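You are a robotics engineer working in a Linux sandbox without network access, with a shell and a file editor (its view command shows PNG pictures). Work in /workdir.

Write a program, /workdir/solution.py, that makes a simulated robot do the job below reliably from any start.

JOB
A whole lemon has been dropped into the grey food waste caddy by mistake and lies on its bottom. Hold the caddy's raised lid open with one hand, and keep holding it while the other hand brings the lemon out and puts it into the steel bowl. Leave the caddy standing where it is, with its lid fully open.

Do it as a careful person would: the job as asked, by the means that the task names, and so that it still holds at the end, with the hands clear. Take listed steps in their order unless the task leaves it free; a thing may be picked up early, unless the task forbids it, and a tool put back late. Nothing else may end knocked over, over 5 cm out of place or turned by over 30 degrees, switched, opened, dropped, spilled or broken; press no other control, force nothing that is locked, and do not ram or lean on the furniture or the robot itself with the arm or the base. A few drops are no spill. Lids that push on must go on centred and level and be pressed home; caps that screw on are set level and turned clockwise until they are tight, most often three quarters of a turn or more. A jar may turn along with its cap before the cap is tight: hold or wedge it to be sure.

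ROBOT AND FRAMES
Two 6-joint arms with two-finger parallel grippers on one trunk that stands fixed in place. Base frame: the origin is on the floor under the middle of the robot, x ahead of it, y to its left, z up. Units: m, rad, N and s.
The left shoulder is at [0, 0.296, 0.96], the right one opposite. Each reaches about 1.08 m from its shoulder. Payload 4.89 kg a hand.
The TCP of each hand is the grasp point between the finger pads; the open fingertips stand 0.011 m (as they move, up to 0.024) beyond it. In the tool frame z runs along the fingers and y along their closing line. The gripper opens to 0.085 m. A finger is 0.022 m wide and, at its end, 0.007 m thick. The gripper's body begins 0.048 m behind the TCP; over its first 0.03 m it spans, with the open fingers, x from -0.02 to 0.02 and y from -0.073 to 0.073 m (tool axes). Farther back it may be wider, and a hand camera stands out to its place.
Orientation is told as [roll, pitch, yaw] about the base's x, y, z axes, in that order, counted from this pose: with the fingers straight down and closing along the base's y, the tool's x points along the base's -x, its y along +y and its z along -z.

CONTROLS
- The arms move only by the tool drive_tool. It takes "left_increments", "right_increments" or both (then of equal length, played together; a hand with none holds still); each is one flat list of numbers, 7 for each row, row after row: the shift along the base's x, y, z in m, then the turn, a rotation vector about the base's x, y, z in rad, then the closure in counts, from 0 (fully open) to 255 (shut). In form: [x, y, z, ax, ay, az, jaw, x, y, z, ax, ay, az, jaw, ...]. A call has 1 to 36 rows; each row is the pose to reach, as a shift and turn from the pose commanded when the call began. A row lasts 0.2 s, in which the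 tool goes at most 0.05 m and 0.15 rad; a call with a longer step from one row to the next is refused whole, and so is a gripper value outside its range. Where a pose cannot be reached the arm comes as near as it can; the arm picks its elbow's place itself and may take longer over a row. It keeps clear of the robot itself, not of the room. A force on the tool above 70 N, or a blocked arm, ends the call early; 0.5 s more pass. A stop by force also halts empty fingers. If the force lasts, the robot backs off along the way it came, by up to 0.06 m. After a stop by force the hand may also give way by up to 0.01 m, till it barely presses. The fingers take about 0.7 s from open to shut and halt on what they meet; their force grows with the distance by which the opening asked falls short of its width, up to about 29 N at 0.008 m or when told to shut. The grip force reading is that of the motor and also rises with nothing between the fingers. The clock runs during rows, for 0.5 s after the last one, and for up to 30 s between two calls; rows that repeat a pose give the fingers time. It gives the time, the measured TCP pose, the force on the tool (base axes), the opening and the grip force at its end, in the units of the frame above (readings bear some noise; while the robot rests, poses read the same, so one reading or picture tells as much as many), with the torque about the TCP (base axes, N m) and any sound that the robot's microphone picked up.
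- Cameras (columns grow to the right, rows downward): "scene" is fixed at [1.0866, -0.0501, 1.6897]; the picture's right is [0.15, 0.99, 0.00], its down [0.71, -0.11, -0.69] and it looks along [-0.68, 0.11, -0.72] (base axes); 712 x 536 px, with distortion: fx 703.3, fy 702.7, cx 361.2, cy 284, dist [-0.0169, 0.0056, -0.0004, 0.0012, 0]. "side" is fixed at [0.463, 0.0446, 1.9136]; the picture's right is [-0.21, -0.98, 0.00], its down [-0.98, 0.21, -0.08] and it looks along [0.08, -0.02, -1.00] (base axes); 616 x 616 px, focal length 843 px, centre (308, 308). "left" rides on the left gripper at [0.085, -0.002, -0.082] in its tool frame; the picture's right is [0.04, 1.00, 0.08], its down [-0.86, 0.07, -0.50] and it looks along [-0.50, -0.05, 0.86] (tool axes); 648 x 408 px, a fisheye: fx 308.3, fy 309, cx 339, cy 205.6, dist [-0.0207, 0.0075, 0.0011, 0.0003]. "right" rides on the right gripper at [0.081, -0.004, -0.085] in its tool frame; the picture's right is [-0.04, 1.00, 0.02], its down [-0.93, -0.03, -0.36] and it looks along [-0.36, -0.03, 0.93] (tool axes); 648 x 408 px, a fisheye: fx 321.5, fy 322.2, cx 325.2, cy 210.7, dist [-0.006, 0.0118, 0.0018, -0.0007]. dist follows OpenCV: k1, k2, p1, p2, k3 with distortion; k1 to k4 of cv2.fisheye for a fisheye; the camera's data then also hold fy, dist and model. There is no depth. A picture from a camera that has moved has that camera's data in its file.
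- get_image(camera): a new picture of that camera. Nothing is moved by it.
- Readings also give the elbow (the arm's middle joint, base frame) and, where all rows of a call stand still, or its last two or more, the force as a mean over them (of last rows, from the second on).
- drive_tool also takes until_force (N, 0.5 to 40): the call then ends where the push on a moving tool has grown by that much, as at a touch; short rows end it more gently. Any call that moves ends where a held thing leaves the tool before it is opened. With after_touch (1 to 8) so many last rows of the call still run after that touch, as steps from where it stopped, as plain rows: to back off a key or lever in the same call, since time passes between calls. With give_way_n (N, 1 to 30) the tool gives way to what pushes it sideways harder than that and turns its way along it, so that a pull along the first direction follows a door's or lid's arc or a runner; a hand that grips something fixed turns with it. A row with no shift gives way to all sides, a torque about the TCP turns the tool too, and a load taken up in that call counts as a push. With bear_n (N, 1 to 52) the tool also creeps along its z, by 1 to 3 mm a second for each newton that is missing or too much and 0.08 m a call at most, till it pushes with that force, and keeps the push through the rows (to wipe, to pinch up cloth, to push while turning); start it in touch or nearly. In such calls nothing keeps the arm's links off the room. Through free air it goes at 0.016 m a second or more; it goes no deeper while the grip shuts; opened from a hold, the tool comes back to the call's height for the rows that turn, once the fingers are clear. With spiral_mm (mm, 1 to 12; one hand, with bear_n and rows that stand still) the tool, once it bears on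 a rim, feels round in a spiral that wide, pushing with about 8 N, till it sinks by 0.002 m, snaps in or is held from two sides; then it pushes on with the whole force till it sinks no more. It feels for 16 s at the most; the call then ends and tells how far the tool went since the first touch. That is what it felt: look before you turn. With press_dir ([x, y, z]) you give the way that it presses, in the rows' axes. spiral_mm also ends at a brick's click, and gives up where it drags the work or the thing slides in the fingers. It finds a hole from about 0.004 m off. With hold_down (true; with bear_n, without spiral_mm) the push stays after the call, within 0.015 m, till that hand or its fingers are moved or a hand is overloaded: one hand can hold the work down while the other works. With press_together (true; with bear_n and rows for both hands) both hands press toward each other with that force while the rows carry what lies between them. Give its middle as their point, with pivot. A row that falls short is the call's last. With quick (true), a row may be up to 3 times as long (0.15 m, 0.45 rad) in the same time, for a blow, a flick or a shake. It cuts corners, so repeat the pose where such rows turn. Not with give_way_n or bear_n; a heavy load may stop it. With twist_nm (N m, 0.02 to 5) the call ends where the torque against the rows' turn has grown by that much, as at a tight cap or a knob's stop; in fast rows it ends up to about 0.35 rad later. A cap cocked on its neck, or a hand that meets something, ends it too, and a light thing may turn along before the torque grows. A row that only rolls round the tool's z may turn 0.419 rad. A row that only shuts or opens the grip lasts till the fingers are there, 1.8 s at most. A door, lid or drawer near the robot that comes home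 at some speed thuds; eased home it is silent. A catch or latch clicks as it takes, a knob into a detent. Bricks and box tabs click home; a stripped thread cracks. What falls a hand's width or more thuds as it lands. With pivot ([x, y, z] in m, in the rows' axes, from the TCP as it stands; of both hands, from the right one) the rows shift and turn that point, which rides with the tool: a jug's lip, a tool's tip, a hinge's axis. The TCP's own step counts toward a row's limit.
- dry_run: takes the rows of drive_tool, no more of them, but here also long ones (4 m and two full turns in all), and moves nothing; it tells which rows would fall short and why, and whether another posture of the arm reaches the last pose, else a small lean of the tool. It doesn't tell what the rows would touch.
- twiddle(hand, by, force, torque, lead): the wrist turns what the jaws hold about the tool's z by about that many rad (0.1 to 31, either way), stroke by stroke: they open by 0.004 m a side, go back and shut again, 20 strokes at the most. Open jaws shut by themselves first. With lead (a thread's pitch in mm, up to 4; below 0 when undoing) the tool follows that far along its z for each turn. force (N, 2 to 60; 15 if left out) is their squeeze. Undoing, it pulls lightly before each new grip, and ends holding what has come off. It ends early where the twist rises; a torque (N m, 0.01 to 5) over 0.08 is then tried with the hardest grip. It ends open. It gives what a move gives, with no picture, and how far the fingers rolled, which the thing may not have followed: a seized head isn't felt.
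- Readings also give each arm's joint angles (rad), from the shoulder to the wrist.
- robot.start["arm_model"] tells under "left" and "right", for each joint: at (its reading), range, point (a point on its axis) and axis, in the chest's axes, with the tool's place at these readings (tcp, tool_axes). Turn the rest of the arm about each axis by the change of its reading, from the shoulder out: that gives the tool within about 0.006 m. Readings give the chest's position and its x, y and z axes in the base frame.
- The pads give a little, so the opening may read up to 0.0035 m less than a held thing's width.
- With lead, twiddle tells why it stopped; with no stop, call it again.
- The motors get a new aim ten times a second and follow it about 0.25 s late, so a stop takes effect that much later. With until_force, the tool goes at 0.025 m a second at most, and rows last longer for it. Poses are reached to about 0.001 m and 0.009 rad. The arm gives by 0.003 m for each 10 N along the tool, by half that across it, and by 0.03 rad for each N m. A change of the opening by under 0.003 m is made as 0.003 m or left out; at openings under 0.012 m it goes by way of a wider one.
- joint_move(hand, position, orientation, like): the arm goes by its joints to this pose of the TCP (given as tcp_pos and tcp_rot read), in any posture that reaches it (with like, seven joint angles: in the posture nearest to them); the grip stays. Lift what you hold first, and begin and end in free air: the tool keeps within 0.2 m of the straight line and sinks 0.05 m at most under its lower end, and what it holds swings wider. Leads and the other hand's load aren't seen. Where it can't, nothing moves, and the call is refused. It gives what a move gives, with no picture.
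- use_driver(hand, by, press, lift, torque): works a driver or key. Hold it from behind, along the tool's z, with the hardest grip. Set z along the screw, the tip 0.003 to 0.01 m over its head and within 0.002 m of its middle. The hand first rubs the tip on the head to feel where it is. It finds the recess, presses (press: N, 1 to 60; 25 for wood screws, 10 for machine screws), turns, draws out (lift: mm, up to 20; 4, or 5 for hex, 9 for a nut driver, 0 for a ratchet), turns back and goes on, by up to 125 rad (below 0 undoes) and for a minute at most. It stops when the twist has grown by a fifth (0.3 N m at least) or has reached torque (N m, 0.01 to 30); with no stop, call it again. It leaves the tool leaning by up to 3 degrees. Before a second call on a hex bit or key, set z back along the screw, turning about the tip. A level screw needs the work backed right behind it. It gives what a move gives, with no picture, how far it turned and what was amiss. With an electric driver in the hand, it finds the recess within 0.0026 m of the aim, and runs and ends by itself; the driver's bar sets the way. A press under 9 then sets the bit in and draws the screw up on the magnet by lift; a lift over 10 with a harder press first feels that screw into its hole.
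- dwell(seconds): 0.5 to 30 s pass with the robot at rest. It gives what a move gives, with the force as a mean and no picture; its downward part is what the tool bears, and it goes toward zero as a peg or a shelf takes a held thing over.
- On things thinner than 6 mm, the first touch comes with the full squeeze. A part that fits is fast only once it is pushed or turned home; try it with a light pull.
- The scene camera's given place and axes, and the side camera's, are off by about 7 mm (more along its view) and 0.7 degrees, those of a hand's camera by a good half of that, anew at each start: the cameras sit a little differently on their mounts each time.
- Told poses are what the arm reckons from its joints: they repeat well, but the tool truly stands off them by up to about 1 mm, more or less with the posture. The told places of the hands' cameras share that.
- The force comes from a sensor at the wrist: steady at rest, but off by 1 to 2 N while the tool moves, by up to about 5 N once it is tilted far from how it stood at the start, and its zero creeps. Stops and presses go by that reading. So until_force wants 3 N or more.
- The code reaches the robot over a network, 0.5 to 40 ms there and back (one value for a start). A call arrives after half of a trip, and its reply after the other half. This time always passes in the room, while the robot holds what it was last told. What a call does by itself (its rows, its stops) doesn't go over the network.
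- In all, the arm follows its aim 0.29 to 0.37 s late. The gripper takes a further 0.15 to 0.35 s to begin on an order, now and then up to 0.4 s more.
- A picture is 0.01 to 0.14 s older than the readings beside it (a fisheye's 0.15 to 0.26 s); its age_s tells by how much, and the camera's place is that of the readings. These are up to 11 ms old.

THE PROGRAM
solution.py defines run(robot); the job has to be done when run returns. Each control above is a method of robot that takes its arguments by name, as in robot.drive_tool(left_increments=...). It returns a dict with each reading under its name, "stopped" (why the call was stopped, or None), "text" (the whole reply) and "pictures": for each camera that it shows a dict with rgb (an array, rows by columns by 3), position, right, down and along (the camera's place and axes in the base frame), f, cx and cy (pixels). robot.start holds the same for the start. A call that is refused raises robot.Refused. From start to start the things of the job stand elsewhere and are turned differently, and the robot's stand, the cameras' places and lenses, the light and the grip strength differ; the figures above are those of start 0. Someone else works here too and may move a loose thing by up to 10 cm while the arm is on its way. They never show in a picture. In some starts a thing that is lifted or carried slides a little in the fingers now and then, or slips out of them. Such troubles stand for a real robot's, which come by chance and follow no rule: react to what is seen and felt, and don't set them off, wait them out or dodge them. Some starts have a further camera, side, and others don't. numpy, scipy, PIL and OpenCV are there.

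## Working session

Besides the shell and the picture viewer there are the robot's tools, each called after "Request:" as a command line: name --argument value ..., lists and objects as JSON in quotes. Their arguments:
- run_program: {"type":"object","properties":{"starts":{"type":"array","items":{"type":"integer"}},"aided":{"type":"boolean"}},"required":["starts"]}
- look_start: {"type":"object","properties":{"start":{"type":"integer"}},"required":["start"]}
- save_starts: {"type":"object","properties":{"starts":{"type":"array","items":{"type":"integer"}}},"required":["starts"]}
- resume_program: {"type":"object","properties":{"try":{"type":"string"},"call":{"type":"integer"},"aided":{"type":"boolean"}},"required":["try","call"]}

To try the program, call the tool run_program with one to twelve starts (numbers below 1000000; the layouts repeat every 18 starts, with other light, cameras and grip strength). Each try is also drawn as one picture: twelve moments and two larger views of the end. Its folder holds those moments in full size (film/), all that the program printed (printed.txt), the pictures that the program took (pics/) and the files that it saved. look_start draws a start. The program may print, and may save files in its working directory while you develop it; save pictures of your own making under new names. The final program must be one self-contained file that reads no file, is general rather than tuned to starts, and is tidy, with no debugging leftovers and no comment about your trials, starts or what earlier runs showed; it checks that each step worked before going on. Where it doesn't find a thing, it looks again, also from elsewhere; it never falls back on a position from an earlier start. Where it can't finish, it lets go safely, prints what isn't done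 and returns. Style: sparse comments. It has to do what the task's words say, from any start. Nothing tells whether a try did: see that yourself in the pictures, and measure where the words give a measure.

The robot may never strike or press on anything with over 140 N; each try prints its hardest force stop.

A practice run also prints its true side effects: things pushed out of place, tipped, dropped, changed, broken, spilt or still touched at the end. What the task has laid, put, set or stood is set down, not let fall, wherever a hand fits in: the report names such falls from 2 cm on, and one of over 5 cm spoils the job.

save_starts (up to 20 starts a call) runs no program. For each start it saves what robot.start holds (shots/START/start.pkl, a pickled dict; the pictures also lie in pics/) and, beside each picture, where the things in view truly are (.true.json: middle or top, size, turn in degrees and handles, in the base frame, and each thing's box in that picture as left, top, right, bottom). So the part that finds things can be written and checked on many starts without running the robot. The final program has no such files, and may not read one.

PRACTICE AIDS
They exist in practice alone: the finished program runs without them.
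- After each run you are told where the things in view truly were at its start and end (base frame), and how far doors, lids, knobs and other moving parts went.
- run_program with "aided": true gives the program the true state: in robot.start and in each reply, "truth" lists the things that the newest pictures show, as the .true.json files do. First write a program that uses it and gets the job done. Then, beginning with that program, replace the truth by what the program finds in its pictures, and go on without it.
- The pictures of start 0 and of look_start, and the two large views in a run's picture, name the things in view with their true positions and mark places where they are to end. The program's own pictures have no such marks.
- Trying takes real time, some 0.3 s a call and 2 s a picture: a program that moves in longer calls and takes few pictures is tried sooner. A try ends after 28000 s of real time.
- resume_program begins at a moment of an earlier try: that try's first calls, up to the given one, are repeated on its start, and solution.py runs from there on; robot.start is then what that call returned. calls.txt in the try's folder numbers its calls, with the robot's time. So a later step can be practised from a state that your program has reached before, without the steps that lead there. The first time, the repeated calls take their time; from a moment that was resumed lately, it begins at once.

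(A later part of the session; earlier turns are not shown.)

```bash
cd /workdir && cat src/a_head.py src/b_vision.py
```

```text
"""Hold the caddy's lid with one hand while the other moves the lemon into the steel bowl."""
import contextlib
import copy
import itertools

import cv2
import numpy as np
from scipy.ndimage import map_coordinates
from scipy.optimize import differential_evolution
from scipy.spatial.transform import Rotation

HANDS = ("left", "right")
X, Y, Z = np.eye(3)
FINGERS_DOWN = np.diag([-1.0, 1.0, -1.0])
FULL_OPENING = 0.085
RELEASE_OPENING = 0.075
LID_OPENING = 0.005
JAW_STEP = 0.003
JAW_STIFFNESS = 3400.0
LEAST_SQUEEZE, AIMED_SQUEEZE = 12.0, 18.0
SQUARE_ENOUGH = 0.15

# Shapes at scale 1. A rounded rectangle is (half width, half depth, corner radius).
CADDY_HEIGHT = 0.1905
CADDY_FLOOR = 0.008
CADDY_LIP = np.array([0.1086, 0.0951, 0.0404])
CADDY_MOUTH = np.array([0.1007, 0.0875, 0.0335])
CADDY_BOTTOM = np.array([0.0851, 0.0721, 0.0304])
CADDY_HINGE = np.array([0.0, 0.096, 0.191])
BAIL_MIDDLE = np.array([0.0, 0.12, 0.155])
BAIL_HALVES = np.array([0.118, 0.015, 0.012])
LID_SHAPE = np.array([0.1064, 0.0917, 0.0365])
LID_MIDDLE = np.array([0.0, 0.0975, -0.0055])
LID_EDGE = np.array([0.003, 0.006])
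LID_OPEN = np.radians(108)
BOWL_PROFILE = np.array([[0.0, 0.008], [0.0515, 0.008], [0.07, 0.035], [0.0854, 0.069]])
BOWL_EDGE = np.array([0.0034, 0.0034])
LEMON_RADII = np.array([0.038, 0.029, 0.031])
LEMON_SPHERE = np.array([[0.0, 0.0, 0.0, 0.042]])
LEMON_ROUGHNESS = 0.0025
LEMON_REST = 0.033  # height of its middle over the table when it lies in the caddy or bowl
STRAY_REST = 0.027  # the same when it lies on the table


class Failure(Exception):
    """A step that could not be done."""


class Setback(Exception):
    """An attempt on the lemon that has to be begun anew."""


# ---------------------------------------------------------------- geometry

def norm(v):
    return np.sqrt(dot(v, v))


def dot(a, b):
    return np.einsum("...i,...i->...", a, b)


def unit(v):
    return v / (norm(v)[..., None] + 1e-12)


def turn(rotvec):
    return Rotation.from_rotvec(rotvec).as_matrix()


def turn_between(start, end):
    return Rotation.from_matrix(end @ np.swapaxes(start, -1, -2)).as_rotvec()


def grid(*axes):
    return np.array(list(itertools.product(*axes)), float)


def circle(count):
    angle = np.arange(count) * 2 * np.pi / count
    return np.column_stack([np.cos(angle), np.sin(angle), np.zeros(count)])


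def rectangle_basis(per_side=12, per_corner=6):
    """Outline of a rounded rectangle as shares of its corners' centres, and its normals."""
    side = (np.arange(per_side) + 0.5) / per_side * 2 - 1
    arc = (np.arange(per_corner) + 0.5) / per_corner * np.pi / 2
    shares = grid([1], [*side, *np.ones(per_corner)], [0])
    normals = turn(np.outer([*np.zeros(per_side), *arc], Z)) @ X
    quarters = turn(np.outer(np.arange(4) * np.pi / 2, Z))
    return [np.vstack([part @ q.T for q in quarters]) for part in (shares, normals)]


RECTANGLE_SHARES, RECTANGLE_NORMALS = rectangle_basis()


def rectangle(shape):
    a, b, r = shape
    return RECTANGLE_SHARES * [a - r, b - r, 0] + r * RECTANGLE_NORMALS


def rectangle_distance(points, shape):
    """Signed distance in x and y from a rounded rectangle, negative inside."""
    a, b, r = shape
    u, v = np.abs(points[..., 0]) - a + r, np.abs(points[..., 1]) - b + r
    return np.hypot(np.maximum(u, 0), np.maximum(v, 0)) + np.minimum(np.maximum(u, v), 0) - r


# A caddy is [x, y, z of its foot, yaw, scale, lid angle], with the hinge on its +y side.
# A bowl is [x, y, z of its foot, scale]; a lemon is [x, y, z of its middle, yaw, scale].

def lid_frame(caddy):
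    """Middle and axes of the lid: x along the hinge, y away from it, z toward the caddy."""
    body = turn(caddy[3] * Z)
    axes = body @ turn((np.pi - caddy[5]) * X)
    return caddy[:3] + caddy[4] * (body @ CADDY_HINGE + axes @ LID_MIDDLE), axes


def lemon_axes(lemon):
    return turn(lemon[3] * Z)


def crossing(eye, points, origin, axes):
    """Where sight lines cross a plane, in its axes, and whether they do before the points."""
    near, far = (eye - origin) @ axes, (points - origin) @ axes
    share = near[2] / (near[2] - far[:, 2] + 1e-12)
    return near + share[:, None] * (far - near), (share > 0) & (share < 1)


def behind_lid(caddy, eye, points):
    at, between = crossing(eye, points, *lid_frame(caddy))
    return between & (rectangle_distance(at, LID_SHAPE * caddy[4]) < 0.008)


def behind_spheres(spheres, eye, points):
    centres, radii = spheres[:, :3] - eye, spheres[:, 3]
    along = unit(points - eye) @ centres.T
    hit = (dot(centres, centres) - along ** 2 < radii ** 2) & (along > radii + 0.02)
    return (hit & (along < norm(points - eye)[:, None])).any(axis=1)


def silhouette(points, outward, up, edge, eye):
    """Outline of a flat thing's rounded edge, with radii edge along outward and up."""
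    across = unit(np.cross(np.cross(up, outward), points - eye))
    across *= np.sign(dot(across, outward))[:, None]
    a, b = edge[0] * dot(across, outward)[:, None], edge[1] * dot(across, up)[:, None]
    return points + (edge[0] * a * outward + edge[1] * b * up) / np.hypot(a, b), across


def curve(points, across, tangent, rise=0, visible=True):
    """Edge points; rise is the sign of the brightness step across them, 0 if unknown."""
    count = len(points)
    return points, across, tangent, np.full(count, rise), np.ones(count, bool) & visible


def joined(*curves):
    return [np.concatenate(column) for column in zip(*curves)]


def tub_outline(caddy, eye):
    axes, scale = turn(caddy[3] * Z), caddy[4]
    top = caddy[:3] + scale * CADDY_HEIGHT * Z
    out = RECTANGLE_NORMALS @ axes.T
    tangent = np.cross(Z, out)
    lip, mouth, bottom = (rectangle(scale * s) @ axes.T
                          for s in (CADDY_LIP, CADDY_MOUTH, CADDY_BOTTOM))
    bottom += caddy[:3] + CADDY_FLOOR * Z
    seen = rectangle_distance(crossing(eye, bottom, top, axes)[0], scale * CADDY_MOUTH) < -0.004
    return joined(curve(top + lip, out, tangent), curve(top + mouth, out, tangent, 1),
                  curve(bottom, out, tangent, -1, seen))


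def lid_outline(caddy, eye):
    middle, axes = lid_frame(caddy)
    out = RECTANGLE_NORMALS @ axes.T
    flat = rectangle(caddy[4] * LID_SHAPE)
    points, across = silhouette(middle + flat @ axes.T, out, axes[:, 2], caddy[4] * LID_EDGE, eye)
    return curve(points, across, np.cross(axes[:, 2], out), 0, RECTANGLE_NORMALS[:, 1] > -0.8)


def bowl_outline(bowl, eye):
    (flat, floor), (radius, height) = bowl[3] * BOWL_PROFILE[[1, -1]]
    out = circle(48)
    tangent = np.cross(Z, out)
    top = bowl[:3] + height * Z
    rim, bottom = top + radius * out, bowl[:3] + floor * Z + flat * out
    seen = norm(crossing(eye, bottom, top, np.eye(3))[0]) < radius - 0.007
    return joined(curve(*silhouette(rim, out, Z, BOWL_EDGE, eye), tangent),
                  curve(*silhouette(rim, -out, Z, BOWL_EDGE, eye), tangent),
                  curve(bottom, out, tangent, -1, seen))


def lemon_outline(lemon, eye):
    shape = lemon_axes(lemon) * LEMON_RADII * lemon[4]
    inverse = np.linalg.inv(shape)
    to_eye = inverse @ (eye - lemon[:3])
    square = max(to_eye @ to_eye, 1.01)
    first = unit(np.cross(to_eye, X))
    out = circle(40) @ [first, unit(np.cross(to_eye, first)), to_eye]
    ball = to_eye / square + np.sqrt(1 - 1 / square) * out
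    tangent = unit(np.cross(to_eye, out) @ shape.T)
    return curve(lemon[:3] + ball @ shape.T, unit(ball @ inverse), tangent, -1)


PARTS = {"tub": ("caddy", tub_outline), "lid": ("caddy", lid_outline),
         "bowl": ("bowl", bowl_outline), "lemon": ("lemon", lemon_outline)}


def tub_distance(caddy, points, solid=False):
    """Distance from the caddy's wall or, if solid, from all that it encloses as well."""
    local = (points - caddy[:3]) @ turn(caddy[3] * Z) / caddy[4]
    share = np.clip(local[..., 2] / CADDY_HEIGHT, 0, 1)
    inner = rectangle_distance(local, [b + share * (m - b)
                                       for b, m in zip(CADDY_BOTTOM, CADDY_MOUTH)])
    outer = inner - (CADDY_LIP[0] - CADDY_MOUTH[0])
    side = outer if solid else np.maximum(-inner, outer)
    return caddy[4] * prism_distance(side, local[..., 2] - CADDY_HEIGHT)


def prism_distance(side, end):
    return (np.hypot(np.maximum(side, 0), np.maximum(end, 0))
            + np.minimum(np.maximum(side, end), 0))


def lid_distance(caddy, points):
    middle, axes = lid_frame(caddy)
    local = (points - middle) @ axes
    return prism_distance(rectangle_distance(local, caddy[4] * LID_SHAPE) - 0.008,
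                          np.abs(local[..., 2]) - LID_EDGE[1])


def bail_distance(caddy, points):
    local = (points - caddy[:3]) @ turn(caddy[3] * Z) - caddy[4] * BAIL_MIDDLE
    return norm(np.maximum(np.abs(local) - caddy[4] * BAIL_HALVES, 0))


def bowl_distance(bowl, points):
    local = points - bowl[:3]
    section = np.stack([norm(local[..., :2]), local[..., 2]], -1)
    profile = bowl[3] * BOWL_PROFILE
    gaps = []
    for start, along in zip(profile, np.diff(profile, axis=0)):
        share = np.clip((section - start) @ along / (along @ along), 0, 1)
        gaps.append(norm(section - start - share[..., None] * along))
    return np.min(gaps, axis=0) - BOWL_EDGE[0]


def lemon_distance(lemon, points):
    local = (points - lemon[:3]) @ lemon_axes(lemon) / (lemon[4] * LEMON_RADII)
    return (norm(local) - 1) / norm(unit(local) / (lemon[4] * LEMON_RADII))


def skew(axes, lemon):
    """The angle by which the fingers' closing line is off square to the lemon's length."""
    return np.arcsin(np.abs(axes[..., 1] @ lemon_axes(lemon)[:, 0]).clip(0, 1))


def in_caddy(caddy, point):
    return tub_distance(caddy, point[:3], solid=True) < 0


def in_bowl(bowl, point):
    return norm(point[:2] - bowl[:2]) < 0.06 and point[2] < bowl[2] + BOWL_PROFILE[-1, 1]


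def blend(start, end, shares):
    """Poses between two (position, axes) poses, along a new first axis."""
    shift, spin = end[0] - start[0], turn_between(start[1], end[1])
    spins = np.multiply.outer(shares, spin)
    return (start[0] + np.multiply.outer(shares, shift),
            turn(spins.reshape(-1, 3)).reshape(spins.shape + (3,)) @ start[1])


def hand_yaw(axes):
    return np.arctan2(-axes[0, 1] - axes[1, 0], axes[1, 1] - axes[0, 0])


def hand_axes(yaw, lean_x=0.0, lean_y=0.0):
    """Fingers down, turned about the vertical and then leaned about the base's x and y."""
    outer = np.multiply.outer
    return turn(outer(lean_x, X) + outer(lean_y, Y)) @ turn(outer(yaw, Z)) @ FINGERS_DOWN


# ---------------------------------------------------------------- vision

def sample(image, pixels):
    return map_coordinates(image, [pixels[..., 1], pixels[..., 0]], order=1)


def gradient(image):
    return [cv2.Sobel(image, cv2.CV_32F, *order, scale=0.125) for order in ((1, 0), (0, 1))]


class View:
    """One picture, its camera and the robot's spheres that may hide things in it."""

    def __init__(self, camera, picture, spheres):
        self.camera, self.spheres = camera, spheres
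        self.origin = np.array(picture["position"], float)
        self.axes = np.array([picture[k] for k in ("right", "down", "along")], float)
        self.focal = np.array([picture["f"], picture.get("fy", picture["f"])], float)
        self.centre = np.array([picture["cx"], picture["cy"]], float)
        self.dist = np.array(picture.get("dist", np.zeros(5)), float)
        self.fisheye = picture.get("model") == "fisheye"
        rgb = cv2.GaussianBlur(np.asarray(picture["rgb"], np.float32), (0, 0), 0.8)
        red, green, blue = cv2.split(rgb)
        self.size = np.array(red.shape[::-1])
        self.light = np.sqrt((0.3 * red + 0.59 * green + 0.11 * blue + 20) / 128)
        self.yellow = (np.minimum(red, 0.3 * red + 0.7 * green) - blue) / (rgb.max(axis=2) + 25)
        self.slopes = {"light": gradient(self.light), "yellow": gradient(self.yellow)}

    def eye(self, error):
        return self.origin + error[:3] @ self.axes

    def project(self, points, error):
        local = (points - self.eye(error)) @ (turn(error[3:]) @ self.axes).T
        flat, depth, k = local[..., :2], local[..., 2], self.dist
        if self.fisheye:
            angle = np.arctan2(norm(flat), depth)
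            flat = unit(flat) * (angle * np.polyval([*k[3::-1], 1], angle ** 2))[..., None]
        else:
            flat = np.clip(flat / np.maximum(depth, 1e-3)[..., None], -1.5, 1.5)
            r2, skew = dot(flat, flat)[..., None], k[[3, 2]]
            gain = np.polyval([k[4], k[1], k[0], 1], r2) + 2 * (flat @ skew)[..., None]
            flat = flat * gain + r2 * skew
        return flat * self.focal + self.centre

    def rays(self, pixels, error):
        flat = ((pixels - self.centre) / self.focal).reshape(-1, 1, 2)
        lens = cv2.fisheye if self.fisheye else cv2
        flat = lens.undistortPoints(flat, np.eye(3), self.dist)[:, 0]
        return unit(np.column_stack([flat, np.ones(len(flat))])) @ turn(error[3:]) @ self.axes

    def edge_strength(self, part, pixels, normals, rise):
        """The slope across an expected edge, and a score from 0 to 1 for its being there."""
        slope = np.stack([sample(s, pixels)
                          for s in self.slopes["yellow" if part == "lemon" else "light"]], -1)
        across = dot(slope, normals)
        across = np.where(rise == 0, np.abs(across), np.maximum(rise * across, 0))
        return across, across ** 2 / (dot(slope, slope) + (0.03 if part == "lemon" else 0.012) ** 2)

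    def yellow_blobs(self, error):
        """Oval yellow patches as (direction, distance if a lemon, quality)."""
        blobs = []
        for level in np.arange(0.2, 0.75, 0.075):
            mask = cv2.morphologyEx((self.yellow > level).astype(np.uint8), cv2.MORPH_OPEN,
                                    np.ones((3, 3), np.uint8))
            for contour in cv2.findContours(mask, cv2.RETR_LIST, cv2.CHAIN_APPROX_NONE)[0]:
                area = cv2.contourArea(contour)
                if area < 150 or area < 0.88 * cv2.contourArea(cv2.convexHull(contour)):
                    continue
                pixels = contour[:, 0].astype(float)
                middle = pixels.mean(axis=0)
                inside, outside = (sample(self.yellow, middle + k * (pixels - middle))
                                   for k in (0.7, 1.3))
                rays = self.rays(pixels, error)
                length, width = np.sqrt(2 * np.linalg.eigvalsh(np.cov(rays.T))[:0:-1])
                if length < 2.5 * width:
                    blobs.append((unit(rays.mean(axis=0)), LEMON_RADII[1] / width,
                                  np.median(inside - outside)))
        distinct = []
        for blob in sorted(blobs, key=lambda b: -b[2]):
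            if blob[2] > 0.12 and all(norm(blob[0] - b[0]) * blob[1] > 0.02 for b in distinct):
                distinct.append(blob)
        return distinct[:12]


class Scene:
    """The things' places and the cameras' mounting errors, fitted to edges in pictures."""

    SPREAD = {"caddy": [0.05, 0.05, 0.03, 0.3, 0.1, 0.1], "bowl": [0.05, 0.05, 0.01, 0.04],
< truncated lines 372-399 >
...ormals *= np.sign(dot(normals, view.project(points + 1e-4 * across, error) - pixels))[:, None]
        visible = visible & ~behind_spheres(view.spheres, eye, points)
        visible &= ((pixels > 4) & (pixels < view.size - 5)).all(axis=1)
        if part != "lemon":
            visible &= ~behind_spheres(LEMON_SPHERE + [*self["lemon"][:3], 0], eye, points)
        if part != "lid":
            visible &= ~behind_lid(self["caddy"], eye, points)
        if thing != "caddy":
            sight = points + np.linspace(0.01, 0.6, 60)[:, None, None] * (eye - points)
            visible &= tub_distance(self["caddy"], sight).min(axis=0) > 0.002
        index = np.flatnonzero(visible)
        return index, pixels[index], normals[index], rise[index]

    def in_pixels(self, view, part, length):
        return length * view.focal[0] / norm(self[PARTS[part][0]][:3] - view.origin)

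    def leeway(self, view, part):
        """By how many pixels a true outline may depart from the modelled one."""
        return max(1, round(self.in_pixels(view, part, LEMON_ROUGHNESS))) if part == "lemon" else 1

    def support(self, views, part):
        """Mean edge score of a part where it is thought to be, 0 if it is out of sight."""
        scores = []
        for view in views:
            _, pixels, normals, rise = self.expected(view, part)
            leeway = self.leeway(view, part)
            near = pixels + np.arange(-leeway, leeway + 1)[:, None, None] * normals
            scores.extend(view.edge_strength(part, near, normals, rise)[1].max(axis=0))
        return np.mean(scores) if len(scores) >= 12 else 0.0

    def shown(self, views, part):
        return self.support(views, part) > self.ENOUGH[part]

    def measure(self, view, part, slack):
        """Matches the outline as a whole within slack metres, then each point to its edge."""
        index, pixels, normals, rise = self.expected(view, part)
        if len(index) < 12:
            return None
        if slack:
            reach = min(int(self.in_pixels(view, part, slack)) + 1, 16)
            shifts = grid(*[np.arange(-reach, reach + 1)] * 2)[:, None]
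            spokes = pixels - pixels.mean(axis=0)
            trials = np.concatenate([pixels + k * slack * spokes + shifts for k in range(-3, 4)])
            strength, score = view.edge_strength(part, trials, normals, rise)
            pixels = trials[(score * np.minimum(strength, 0.05) ** 0.3).mean(axis=1).argmax()]
        leeway = self.leeway(view, part)
        steps = np.arange(-6 * leeway, 6 * leeway + 1) / 2
        strength, score = view.edge_strength(part, pixels + steps[:, None, None] * normals,
                                             normals, rise)
        nearness = np.exp(-(steps[:, None] / leeway) ** 2 / 18)
        peak = (strength * nearness).argmax(axis=0).clip(2, len(steps) - 3)
        each = np.arange(len(index))
        low, top, high = (strength[peak + k, each] for k in (-2, 0, 2))
        offset = steps[peak] + (high - low) / (2 * np.maximum(2 * top - low - high, 1e-9))
        good = (top >= np.maximum(low, high)) & (score[peak, each] > 0.3)
        if good.sum() < max(10, 0.35 * len(index)):
            return None
        found = pixels + offset[:, None] * normals
        return view, part, *(a[good] for a in (index, found, normals / leeway, score[peak, each]))

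    def adjust(self, measurements, priors):
        """Robust Gauss-Newton steps; priors maps each name to fit to its (mean, spread)."""
        ends = np.cumsum([len(self[name]) for name in priors])
        columns = {name: np.arange(end - len(self[name]), end) for name, end in zip(priors, ends)}
        mean, spread = (np.concatenate(c) for c in zip(*priors.values()))
        for tolerance in (8.0, 2.0, 1.0, 0.7):
            matrix = np.diag(spread ** -2.0)
            vector = matrix @ (mean - np.concatenate([self[name] for name in priors]))
            for measurement in measurements:
                names, miss, jacobian = self.linearised(measurement, priors)
                weight = 0.3 * measurement[-1] / (1 + (miss / tolerance) ** 2)
                used = np.concatenate([columns[name] for name in names])
                matrix[np.ix_(used, used)] += jacobian * weight @ jacobian.T
                vector[used] -= jacobian * weight @ miss
            step = np.linalg.solve(matrix, vector)
            for name in priors:
                self.state[name] = self[name] + step[columns[name]]

    def linearised(self, measurement, free):
        view, part, index, found, normals, _ = measurement
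        thing, outline = PARTS[part]
        error = self[view.camera]
        eye = view.eye(error)

        def misses(points, error):
            return dot(view.project(points[index], error) - found, normals)

        def nudged(values):
            return values + 1e-6 * np.eye(len(values))

        points = outline(self[thing], eye)[0]
        names, miss = [thing], misses(points, error)
        changed = [misses(outline(values, eye)[0], error) for values in nudged(self[thing])]
        if view.camera in free:
            names.append(view.camera)
            changed += [misses(points, values) for values in nudged(error)]
        return names, miss, (np.array(changed) - miss) / 1e-6

    def fit(self, views, parts, priors, slacks):
        for slack in slacks:
            measurements = [self.measure(view, part, slack) for view in views for part in parts]
            self.adjust([m for m in measurements if m], priors)

    def calibrate(self, views, parts, slacks):
        priors = {thing: (self[thing], np.array(self.SPREAD[thing]))
                  for thing in (PARTS[part][0] for part in parts)}
        for view in views:
            share = 0.55 if view.camera in HANDS else 1.0
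            priors[view.camera] = (np.zeros(6), share * self.MOUNT_SPREAD)
        self.fit(views, parts, priors, slacks)

    def lemon_candidates(self, views):
        """Places where the views agree on a lemon-sized yellow oval, the likeliest first."""
        sights = [(k, view.eye(self[view.camera]), *blob) for k, view in enumerate(views)
                  for blob in view.yellow_blobs(self[view.camera])]
        ranked = []
        for pair in itertools.combinations(sights, 2):
            if pair[0][0] == pair[1][0] or pair[0][2] @ pair[1][2] > 0.985:
                continue
            place = meeting_point(pair)
            agreeing = [s for s in sights if norm(np.cross(place - s[1], s[2])) < 0.03
                        and 0.55 < (place - s[1]) @ s[2] / s[3] < 1.25]
            if len({s[0] for s in agreeing}) > 1:
                ranked.append((sum(s[4] ** 2 for s in agreeing), meeting_point(agreeing)))
        return distinct_places(ranked)

    def match_plane(self, views, middle, reach, outlines, slack):
        """Scores level outlines at places round middle: (places, a map for each outline)."""
        cell, half = 0.003, 51
        span = np.arange(-int(reach / cell) - half, int(reach / cell) + half + 1) * cell
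        plane = middle + span[None, :, None] * X + span[:, None, None] * Y
        templates = np.zeros((len(outlines), 2 * half + 1, 2 * half + 1, 2), np.float32)
        for template, (points, normals) in zip(templates, outlines):
            column, row = np.round(points[:, :2] / cell).astype(int).T + half
            template[row, column] = doubled_angle(*normals[:, :2].T, 0) / len(points)
        window = np.ones([2 * int(slack / cell) + 1] * 2, np.uint8)
        maps = 0
        for view in views:
            pixels = view.project(plane, self[view.camera])
            field = doubled_angle(*gradient(sample(view.light, pixels)), 0.012)
            field[((pixels < 4) | (pixels > view.size - 5)).any(axis=-1)] = 0
            field = cv2.GaussianBlur(field, (0, 0), 1.0)
            maps = maps + np.array([cv2.dilate(cv2.matchTemplate(field, t, cv2.TM_CCORR), window)
                                    for t in templates]).clip(0) ** 2
        return plane[half:-half, half:-half], maps

    def guess_caddy(self, views, lemon, reach=0.08):
        """Searches for the rim round a lemon that lies on the bottom, then for the lid's side."""
        foot = lemon - LEMON_REST * Z
        yaws = np.radians(np.arange(-90, 90, 6))
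        guesses = []
        for scale in np.arange(0.86, 1.16, 0.035):
            rim = rectangle(scale * (CADDY_LIP + CADDY_MOUTH) / 2)
            outlines = [(rim @ r.T, RECTANGLE_NORMALS @ r.T) for r in turn(np.outer(yaws, Z))]
            places, maps = self.match_plane(views, foot + scale * CADDY_HEIGHT * Z, reach,
                                            outlines, 0.006)
            k, row, column = np.unravel_index(maps.argmax(), maps.shape)
            guesses.append((maps.max(), [*places[row, column, :2], foot[2], yaws[k], scale, LID_OPEN]))
        best = np.array(max(guesses)[1])

        def lid_evidence(caddy):
            trial = self.supposing("caddy", caddy)
            measurements = [trial.measure(view, "lid", 0.012) for view in views]
            return sum(m[-1].sum() for m in measurements if m)

        return max((best, best + [0, 0, 0, np.pi, 0, 0]), key=lid_evidence)

    def bowl_candidates(self, views, foot_z, scale):
        radius, height = scale * BOWL_PROFILE[-1]
        places, (score,) = self.match_plane(views, np.array([0.6, 0.0, foot_z + height]), 0.6,
                                            [(radius * circle(96), circle(96))], 0.004)
        found = []
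        for _ in range(4):
            place = places[np.unravel_index(score.argmax(), score.shape)]
            score[norm(places - place) < 0.05] = 0
            found.append(np.array([*place[:2], foot_z, scale]))
        return found

    def resting_lemons(self, view, rest):
        """Places, rest above the table, where a view shows a lemon-sized yellow oval."""
        eye = view.eye(self[view.camera])
        drop = self["caddy"][2] + rest - eye[2]
        return [eye + drop / ray[2] * ray for ray, distance, _ in view.yellow_blobs(self[view.camera])
                if 0.6 < drop / ray[2] / distance < 1.4]

    def yellow_in_bowl(self, view):
        """Where the bowl's bottom is covered in yellow, if so: its mirror hides any outline."""
        places = self["bowl"][:3] + LEMON_REST * Z + np.vstack([r * circle(12) for r in (0.01, 0.025)])
        patch = np.vstack([r * circle(12) for r in (0.008, 0.014, 0.02)])
        colour = np.median(sample(view.yellow, view.project(places[:, None] + patch,
                                                            self[view.camera])), axis=1)
        return places[colour.argmax()] if colour.max() > 0.33 else None

    def settle(self, views, part, guesses):
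        """Fits a part's thing from each guess and keeps the best, if the pictures bear it out."""
        thing = PARTS[part][0]
        parts = [name for name in PARTS if PARTS[name][0] == thing]
        best = self.ENOUGH[part]
        for guess in guesses:
            trial = self.supposing(thing, guess)
            trial.fit(views, parts, {thing: (guess, np.array(self.DRIFT[thing]))}, (0.012, 0.004, 0))
            support = trial.support(views, part)
            if support > best:
                self.state[thing], best = trial[thing], support
        return best > self.ENOUGH[part]

    def discover(self, views):
        """Finds the caddy round the lemon, and the bowl, with no earlier knowledge."""
        for place in self.lemon_candidates(views)[:3]:
            self.state["lemon"] = np.array([*place, 0.0, 1.0])
            self.state["caddy"] = self.guess_caddy(views, place)
            self.calibrate(views, ["tub", "lid"], (0.016, 0.005, 0))
            if self.shown(views, "tub"):
                bowls = self.bowl_candidates(views, self["caddy"][2], 1.0)
                return (self.settle(views, "bowl", bowls) and self.find_lemon(views)
                        and self.in_caddy(self["lemon"]))
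        return False

    def note_lookalikes(self, views):
        self.lookalikes = [place for view in views for place in self.resting_lemons(view, STRAY_REST)
                           if not self.in_caddy(place)]

    def find_caddy(self, views):
        known = self["caddy"]
        kept = np.array([False, False, True, False, True, True])
        fresh = (np.where(kept, known, self.guess_caddy(views, known[:3] + LEMON_REST * Z, reach))
                 for reach in (0.04, 0.13))
        return any(self.settle(views, "tub", [guess]) for guess in itertools.chain([known], fresh))

    def find_lid(self, views):
        guesses = (np.append(self["caddy"][:5], angle) for angle in np.arange(LID_OPEN, 1.2, -0.14))
        return self.find_caddy(views) and self.settle(views, "lid", guesses)

    def find_bowl(self, views):
        known = self["bowl"]
        return (self.settle(views, "bowl", [known])
                or self.settle(views, "bowl", self.bowl_candidates(views, *known[2:])))

    def settle_lemon(self, view, rest, admissible):
        places = list(filter(admissible, self.resting_lemons(view, rest)))
        yaw, scale = self["lemon"][3:]
        return self.settle([view], "lemon", [np.array([*place, yaw + spin, scale])
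                                             for place in places[:3] for spin in (0.0, 1.0, 2.0)])

    def find_lemon(self, views):
        """Looks in the caddy and, once it has been lifted, in the bowl and on the table."""
        views = sorted(views, key=lambda view: norm(view.origin - self["lemon"][:3]))
        if any(self.settle_lemon(view, LEMON_REST, self.in_caddy) for view in views):
            return True
        if not self.lemon_lifted:
            return False
        for place in map(self.yellow_in_bowl, views):
            if place is not None:
                self.put_lemon(place)
                return True
        return any(self.settle_lemon(view, STRAY_REST, self.is_stray) for view in views)

    def in_caddy(self, place):
        return in_caddy(self["caddy"], place)

    def is_stray(self, place):
        return (min(norm(place - self[thing][:3]) for thing in ("caddy", "bowl")) < 0.35
                and all(norm(place - other) > 0.05 for other in self.lookalikes))

    def put_lemon(self, place):
        self.state["lemon"] = np.append(place, self["lemon"][3:])


def distinct_places(ranked):
    places = []
    for _, place in sorted(ranked, key=lambda entry: -entry[0]):
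        if all(norm(place - other) > 0.04 for other in places):
            places.append(place)
    return places


def doubled_angle(x, y, noise):
    """Directions without their sign, faded where they are no longer than the noise."""
    return np.stack([x * x - y * y, 2 * x * y], -1) / (x * x + y * y + noise ** 2)[..., None]


def meeting_point(sights):
    across = [(np.eye(3) - np.outer(s[2], s[2])) / s[3] ** 2 for s in sights]
    return np.linalg.lstsq(sum(across), sum(a @ s[1] for a, s in zip(across, sights)), rcond=None)[0]
```

```bash
cd /workdir && sed -n 82,120p src/b_vision.py; cat src/c_motion.py
```

```text
        return distinct[:12]


class Scene:
    """The things' places and the cameras' mounting errors, fitted to edges in pictures."""

    SPREAD = {"caddy": [0.05, 0.05, 0.03, 0.3, 0.1, 0.1], "bowl": [0.05, 0.05, 0.01, 0.04],
              "lemon": [0.05, 0.05, 0.03, 1.0, 0.05]}
    DRIFT = {"caddy": [0.05, 0.05, 1e-4, 0.3, 1e-4, 0.2], "bowl": [0.05, 0.05, 0.001, 0.01],
             "lemon": [0.05, 0.05, 0.001, 1.0, 1e-4]}
    ENOUGH = {"tub": 0.68, "lid": 0.5, "bowl": 0.68, "lemon": 0.58}
    MOUNT_SPREAD = np.array([0.007, 0.007, 0.012, 0.012, 0.012, 0.012])

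    def __init__(self, cameras):
        self.state = {camera: np.zeros(6) for camera in cameras}
        self.lookalikes = []
        self.lemon_lifted = False

    def __getitem__(self, name):
        return self.state[name]

    def supposing(self, thing, values):
        trial = copy.copy(self)
        trial.state = {**self.state, thing: values}
        return trial

    def expected(self, view, part):
        """Indices, pixels, normals and brightness steps of a part's edge points in a view."""
        thing, outline = PARTS[part]
        error = self[view.camera]
        eye = view.eye(error)
        points, across, tangent, rise, visible = outline(self[thing], eye)
        pixels = view.project(points, error)
        normals = unit(view.project(points + 1e-4 * tangent, error) - pixels) @ [[0, 1], [-1, 0]]
        normals *= np.sign(dot(normals, view.project(points + 1e-4 * across, error) - pixels))[:, None]
        visible = visible & ~behind_spheres(view.spheres, eye, points)
        visible &= ((pixels > 4) & (pixels < view.size - 5)).all(axis=1)
        if part != "lemon":
            visible &= ~behind_spheres(LEMON_SPHERE + [*self["lemon"][:3], 0], eye, points)
# ---------------------------------------------------------------- arms and planning

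# Spheres (x, y, z, radius) in the tool frame; a finger's y counts from its pad's face.
HAND_SPHERES = np.vstack([
    grid([0], [0], np.arange(-0.105, -0.28, -0.02), [0.039]),
    grid([0], [-0.02, 0.02], [-0.068], [0.02]),
    grid([0], [-0.05, 0.05], [-0.08], [0.017]),
    [[0.046, 0, -0.116, 0.007], [0.059, 0, -0.109, 0.007], [0.0785, 0, -0.099, 0.012]],
    grid([0.085], [-0.013, 0.013], [-0.084], [0]),
    grid([0.0945], [-0.013, 0.013], [-0.104], [0]),
    [[-0.0425, 0, -0.095, 0.011]],
    grid([-0.0535], [-0.017, 0.017], [-0.084, -0.119], [0])])
FINGER_SPHERES = np.vstack([
    grid([-0.008, 0.008], [0.004], [0.0075], [0.004]),
    grid([-0.005, 0.005], [0.006], [-0.003, -0.018], [0.007]),
    grid([-0.01, 0.01], [0.0225], [-0.038], [0.008]),
    [[0, 0.008, -0.035, 0.014], [0, 0.014, -0.058, 0.016]]])


def finger_spheres(opening):
    advance = 0.013 * (1 - (opening / FULL_OPENING) ** 2)
    finger = FINGER_SPHERES + [0, opening / 2, advance, 0]
    return np.vstack([finger, finger * [1, -1, 1, 1]])


def hand_spheres(opening):
    return np.vstack([HAND_SPHERES, finger_spheres(opening)])


def sphere_centres(position, axes, tool_spheres):
    return position[..., None, :] + tool_spheres[:, :3] @ np.swapaxes(axes, -1, -2)


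class Arm:
    """Where an arm's links lie for a tool pose, in the posture that the arm starts in."""

    def __init__(self, start, hand):
        model = start["arm_model"][hand]
        chest, axes = np.array(start["chest position"]), np.array(start["chest axes"])
        joints = chest + np.array(model["point"]) @ axes
        normal, wrist_axis = np.array(model["axis"])[[1, 5]] @ axes
        tcp = chest + np.array(model["tcp"]) @ axes
        along = unit(tcp - joints[6])
        self.base = joints[0]
        self.offsets = (joints[[1, 3, 5]] - self.base) @ normal
        self.upper, self.fore = norm(np.cross(joints[[3, 4]] - joints[[1, 3]], normal))
        self.link = (tcp - joints[5]) @ wrist_axis * np.sign(wrist_axis @ np.cross(along, normal))
        self.tool = (tcp - joints[5]) @ along

    def spheres(self, position, axes, tool_spheres):
        """Sphere centres and radii, and how far each pose lies outside the arm's easy range."""
        along = axes[..., 2]
        wrist = position - self.tool * along
        flat = (wrist - self.base)[..., :2]
        heading = (np.arctan2(flat[..., 1], flat[..., 0])
                   - np.arcsin(np.clip(self.offsets[2] / norm(flat), -1, 1)))
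        normal = np.multiply.outer(np.cos(heading), Y) - np.multiply.outer(np.sin(heading), X)
        link = self.link * unit(np.cross(along, normal))
        span = wrist - link - self.base - self.offsets[2] * normal
        length = norm(span)
        ahead = (self.upper ** 2 - self.fore ** 2 + length ** 2) / (2 * length)
        rise = np.sqrt(np.maximum(self.upper ** 2 - ahead ** 2, 0))
        elbow = ahead[..., None] * unit(span) + rise[..., None] * np.cross(unit(span), normal)
        shoulder, forearm = (self.base + offset * normal for offset in self.offsets[:2])
        side = np.sign(self.offsets[2]) * normal
        rods = [(shoulder, shoulder + elbow, 6, 0.07), (shoulder + elbow, forearm + elbow, 3, 0.075),
                (forearm + elbow, forearm + span, 11, 0.05),
                (forearm + span - 0.025 * side, wrist - link, 5, 0.048),
                (wrist - 1.25 * link, wrist, 4, 0.048)]
        links = np.concatenate([np.linspace(a, b, n, axis=-2) for a, b, n, _ in rods], axis=-2)
        hand = sphere_centres(position, axes, tool_spheres)
        radii = np.concatenate([np.full(n, r) for _, _, n, r in rods] + [tool_spheres[:, 3]])
        strain = np.max([length - 0.97 * (self.upper + self.fore), 0.25 - length,
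                         0.2 * (np.abs(dot(along, normal)) - 0.85),
                         0.2 * (dot(axes[..., 0], unit(link)) - 0.85)], axis=0)
        return np.concatenate([links, hand], axis=-2), radii, np.maximum(strain, 0)


def shortfall(value, wanted):
    return np.maximum(wanted - value, 0)


def within(*limits):
    return [(-limit, limit) for limit in limits]


def minimise(cost, bounds, rounds, start=None):
    return differential_evolution(cost, bounds, maxiter=rounds, popsize=120 // len(bounds),
                                  recombination=0.9, mutation=(0.4, 0.9), tol=1e-3, seed=rounds,
                                  x0=start, polish=False, vectorized=True, updating="deferred").x


def descent(target, axes, height, shifts):
    """Upper and lower pose: two level shifts, of the upper from the lower and that from target."""
    low = target + shifts[2:].T @ [X, Y]
    high = low + shifts[:2].T @ [X, Y]
    high[..., 2] = height
    return (high, axes), (low, axes)


class Planner:
    """Plans one arm's moves among the things and the other arm."""

    CLUTTER_HEIGHT = 0.08
    ARMS_APART = 0.032

    def __init__(self, arm, scene, other_arm):
        self.arm, self.other_arm = arm, other_arm
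        self.caddy, self.bowl = scene["caddy"], scene["bowl"]
        self.table = self.caddy[2]

    def clearance(self, poses, tool_spheres, travelling):
        centres, radii, strain = self.arm.spheres(*poses, tool_spheres)
        over_table = centres[..., 0] > self.arm.base[0] + 0.25
        floor = self.table + travelling * over_table * self.CLUTTER_HEIGHT
        gaps = np.min([tub_distance(self.caddy, centres, travelling),
                       lid_distance(self.caddy, centres) - 0.01, bail_distance(self.caddy, centres),
                       bowl_distance(self.bowl, centres), centres[..., 2] - floor], axis=0) - radii
        bulky, others = centres[..., radii > 0.01, :], self.other_arm[:, :3]
        squares = dot(bulky, bulky)[..., None] - 2 * bulky @ others.T + dot(others, others)
        apart = (np.sqrt(np.abs(squares)) - self.other_arm[:, 3]).min(axis=-1) - radii[radii > 0.01]
        room = np.minimum(gaps.min(axis=-1), apart.min(axis=-1) - self.ARMS_APART)
        return np.where(strain > 0, np.minimum(room, 0) - strain, room)

    def route(self, start, goal, tool_spheres):
        """Poses to pass through on the way to goal, the goal included."""
        def room(path, steps):
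            legs = [blend(a, b, np.linspace(0, 1, steps)) for a, b in zip(path, path[1:])]
            return np.concatenate([self.clearance(leg, tool_spheres, True) for leg in legs])

        straight = room([start, goal], 40)
        least = min(0.02, straight[0], straight[-1]) - 0.002
        if straight.min() >= least:
            return [goal]

        # The wrist cannot pass a yaw of half a turn, so it may have to go the long way round.
        shares, swing = [0.25, 0.75], (hand_yaw(goal[1]) - hand_yaw(start[1])) * Z
        places, axes = blend(start, (goal[0], turn(-swing) @ goal[1]), shares)
        axes = turn(np.outer(shares, swing)) @ axes

        def detour(v):
            stops = zip(places, axes, (v[:6].T, v[6:].T))
            return [start, *((p + d[..., :3], turn(d[..., 3:]) @ a) for p, a, d in stops), goal]

        def cost(v):
            path = detour(v)
            length = sum(np.hypot(norm(b[0] - a[0]), 0.2 * norm(turn_between(a[1], b[1])))
                         for a, b in zip(path, path[1:]))
            gaps = room(path, 9)
            return length + (9 * shortfall(gaps, 0.025) + 100 * shortfall(gaps, least)).sum(axis=0)

        bounds = 2 * within(0.25, 0.25, 0.25, 0.8, 0.8, 0.8)
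        for rounds in (40, 60, 80, 100, 140):
            path = detour(minimise(cost, bounds, rounds, np.zeros(12)))
            if room(path, 30).min() >= min(least, 0.005):
                return path[1:]
        raise Failure("no clear way for the arm was found")

    def pick(self, start, lemon):
        """The grasp that best trades a square hold for room: upper pose, lower pose, room."""
        inside = in_caddy(self.caddy, lemon)
        height = self.table + 0.065 + (self.caddy[4] * CADDY_HEIGHT if inside else self.CLUTTER_HEIGHT)
        middle = np.array([*lemon[:2], self.table + LEMON_REST])
        hand, fingers = hand_spheres(FULL_OPENING), finger_spheres(FULL_OPENING)

        def poses(v):
            return descent(middle, hand_axes(*v[:3]), height, v[3:])

        def gaps(v):
            ends = poses(v)
            room = self.clearance(blend(*ends, np.linspace(0, 1, 9) ** 0.6), hand, False)
            tips = sphere_centres(*blend(*ends, np.linspace(0.85, 1, 5)), fingers)
            return room.min(axis=0), (lemon_distance(lemon, tips) - fingers[:, 3]).min(axis=(0, -1))

        def cost(v):
            axes = hand_axes(*v[:3])
            room, play = gaps(v)
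            askew = skew(axes, lemon)
            off_centre = dot(axes[..., :2, 0], v[5:].T)
            return (1000 * shortfall(room, 0.011) + 5000 * shortfall(room, 0.003)
                    + 500 * shortfall(play, 0.006) + 5000 * shortfall(play, 0.001)
                    + 5 * askew ** 2 + 4 * (askew > SQUARE_ENOUGH) + 100 * shortfall(1.0, askew)
                    + 100 * axes[..., 2, 1] ** 2
                    + 1500 * np.abs(off_centre) + 30000 * (v[5] ** 2 + v[6] ** 2)
                    + 8 * (v[1] ** 2 + v[2] ** 2) + 100 * (v[3] ** 2 + v[4] ** 2) + 0.3 * v[0] ** 2
                    + 0.4 * np.abs(v[0] - hand_yaw(start[1])))

        def search(sectors):
            limits = within(0.5, 0.5, 0.07, 0.07, 0.018, 0.018)
            return [minimise(cost, [yaws, *limits], 50, [np.mean(yaws), *np.zeros(6)]) for yaws in sectors]

        square = lemon[3] % np.pi - np.array([0, np.pi])
        found = search([(yaw - 0.15, yaw + 0.15) for yaw in square if abs(yaw) < 2.6])
        if min(map(cost, found)) > 6:
            found += search([(-2.6, -1.5), (-1.7, 0.0), (0.0, 1.7), (1.5, 2.6)])
        best = min(found, key=cost)
        return *poses(best), gaps(best)[0]

    def relaying(self, start, lemon, opening, height):
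        """Upper and lower pose that lay a gripped lemon diagonally in the caddy's middle."""
        hand = hand_spheres(opening)
        across = turn(self.caddy[3] * Z) @ Y

        def poses(v):
            spin = turn(v[:3].T)
            return descent(lemon[:3] + spin @ (start[0] - lemon[:3]), spin @ start[1], height, v[3:])

        def cost(v):
            high, low = poses(v)
            room = np.concatenate([self.clearance(blend(low, end, np.linspace(0, 0.8, 6)), hand, False)
                                   for end in (start, high)])
            crosswise = np.arcsin(np.abs(turn(v[:3].T) @ lemon_axes(lemon)[:, 0] @ across).clip(0, 1))
            return (20 * shortfall(room.min(axis=0), 0.003) + 3 * shortfall(room, 0.008).mean(axis=0)
                    + norm(lemon[:2] + v[5:].T - self.caddy[:2]) + 0.05 * np.abs(crosswise - 0.7)
                    + 0.02 * norm(v[:2].T) + 0.01 * v[2] ** 2 + 0.1 * norm(v[3:5].T))

        return poses(minimise(cost, within(0.3, 0.3, 1.0, 0.06, 0.06, 0.07, 0.07), 80, np.zeros(7)))

    def place(self, start):
        """Upper and lower pose, and the room, for setting the lemon down in the bowl."""
        middle = self.bowl[:3] + LEMON_REST * Z
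        height = self.table + self.CLUTTER_HEIGHT + 0.065

        def poses(v):
            return descent(middle, hand_axes(*v[:3]), height, v[3:])

        def room(v):
            spheres = hand_spheres(RELEASE_OPENING)
            return self.clearance(blend(*poses(v), np.linspace(0, 1, 6)),
                                  spheres[spheres[:, 2] < -0.01], False).min(axis=0)

        def cost(v):
            axes = hand_axes(*v[:3])
            return (1000 * shortfall(room(v), 0.015) + 30 * axes[..., 2, 1] ** 2
                    + 12 * (v[1] ** 2 + v[2] ** 2)
                    + 100 * (v[3] ** 2 + v[4] ** 2) + 5000 * (v[5] ** 2 + v[6] ** 2)
                    + 0.5 * (v[0] - hand_yaw(start[1])) ** 2)

        best = minimise(cost, within(1.15, 0.8, 0.8, 0.08, 0.08, 0.02, 0.02), 90)
        return *poses(best), room(best)


class Rig:
    """The robot's controls and its latest readings."""

    def __init__(self, robot):
        self.robot, self.reading = robot, robot.start
        self.arms = {hand: Arm(robot.start, hand) for hand in HANDS}
        self.asked = dict.fromkeys(HANDS, FULL_OPENING)
        self.cameras = list(robot.start["pictures"])
        self.fixed_cameras = [camera for camera in self.cameras if camera not in HANDS]

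    def pose(self, hand):
        axes = Rotation.from_euler("xyz", self.reading[hand + "_tcp_rot"]).as_matrix()
        return np.array(self.reading[hand + "_tcp_pos"]), axes @ FINGERS_DOWN

    def opening(self, hand):
        return self.reading[hand + "_opening"]

    def is_at(self, hand, pose, slack=0.004):
        position, axes = self.pose(hand)
        return norm(position - pose[0]) < slack and norm(turn_between(axes, pose[1])) < 10 * slack

    def squeeze(self, hand):
        return self.reading[hand + "_gripper_force"]

    def spheres(self, hand):
        centres, radii, _ = self.arms[hand].spheres(*self.pose(hand), hand_spheres(self.opening(hand)))
        return np.column_stack([centres, radii])

    def view(self, camera, picture):
        return View(camera, picture, np.vstack([self.spheres(h) for h in HANDS]) + [0, 0, 0, 0.005])

    def look(self, *cameras):
        return [self.view(c, self.robot.get_image(camera=c)["pictures"][c]) for c in cameras]

    def drive(self, hand, steps, **options):
        closure = round(255 * (1 - self.asked[hand] / FULL_OPENING))
        rows = np.column_stack([steps, np.full(len(steps), closure)])
        self.reading = self.robot.drive_tool(**{hand + "_increments": rows.ravel().tolist()}, **options)
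        return not self.reading["stopped"]

    def follow(self, hand, path, stride=0.04, **options):
        """Moves through the poses, easing in and out. False if the move was stopped."""
        path = [self.pose(hand), *path]
        rows = []
        for start, end in zip(path, path[1:]):
            strides = max(norm(end[0] - start[0]) / stride, norm(turn_between(start[1], end[1])) / min(0.13, 0.04 + 2.3 * stride))
            time = np.linspace(0, 1, int(1.5 * strides) + 2)[1:]
            rows += zip(*blend(start, end, time * time * (3 - 2 * time)))
        rows.append(rows[-1])
        for first in range(0, len(rows), 36):
            position, axes = self.pose(hand)
            steps = [[*(p - position), *turn_between(axes, a)] for p, a in rows[first:first + 36]]
            if not self.drive(hand, steps, **options):
                return False
        return True

    def wait(self, seconds):
        self.reading = self.robot.dwell(seconds=seconds)

    def set_opening(self, hand, opening):
        if opening != self.asked[hand]:
            self.asked[hand] = opening
            self.drive(hand, np.zeros((3, 6)))
```

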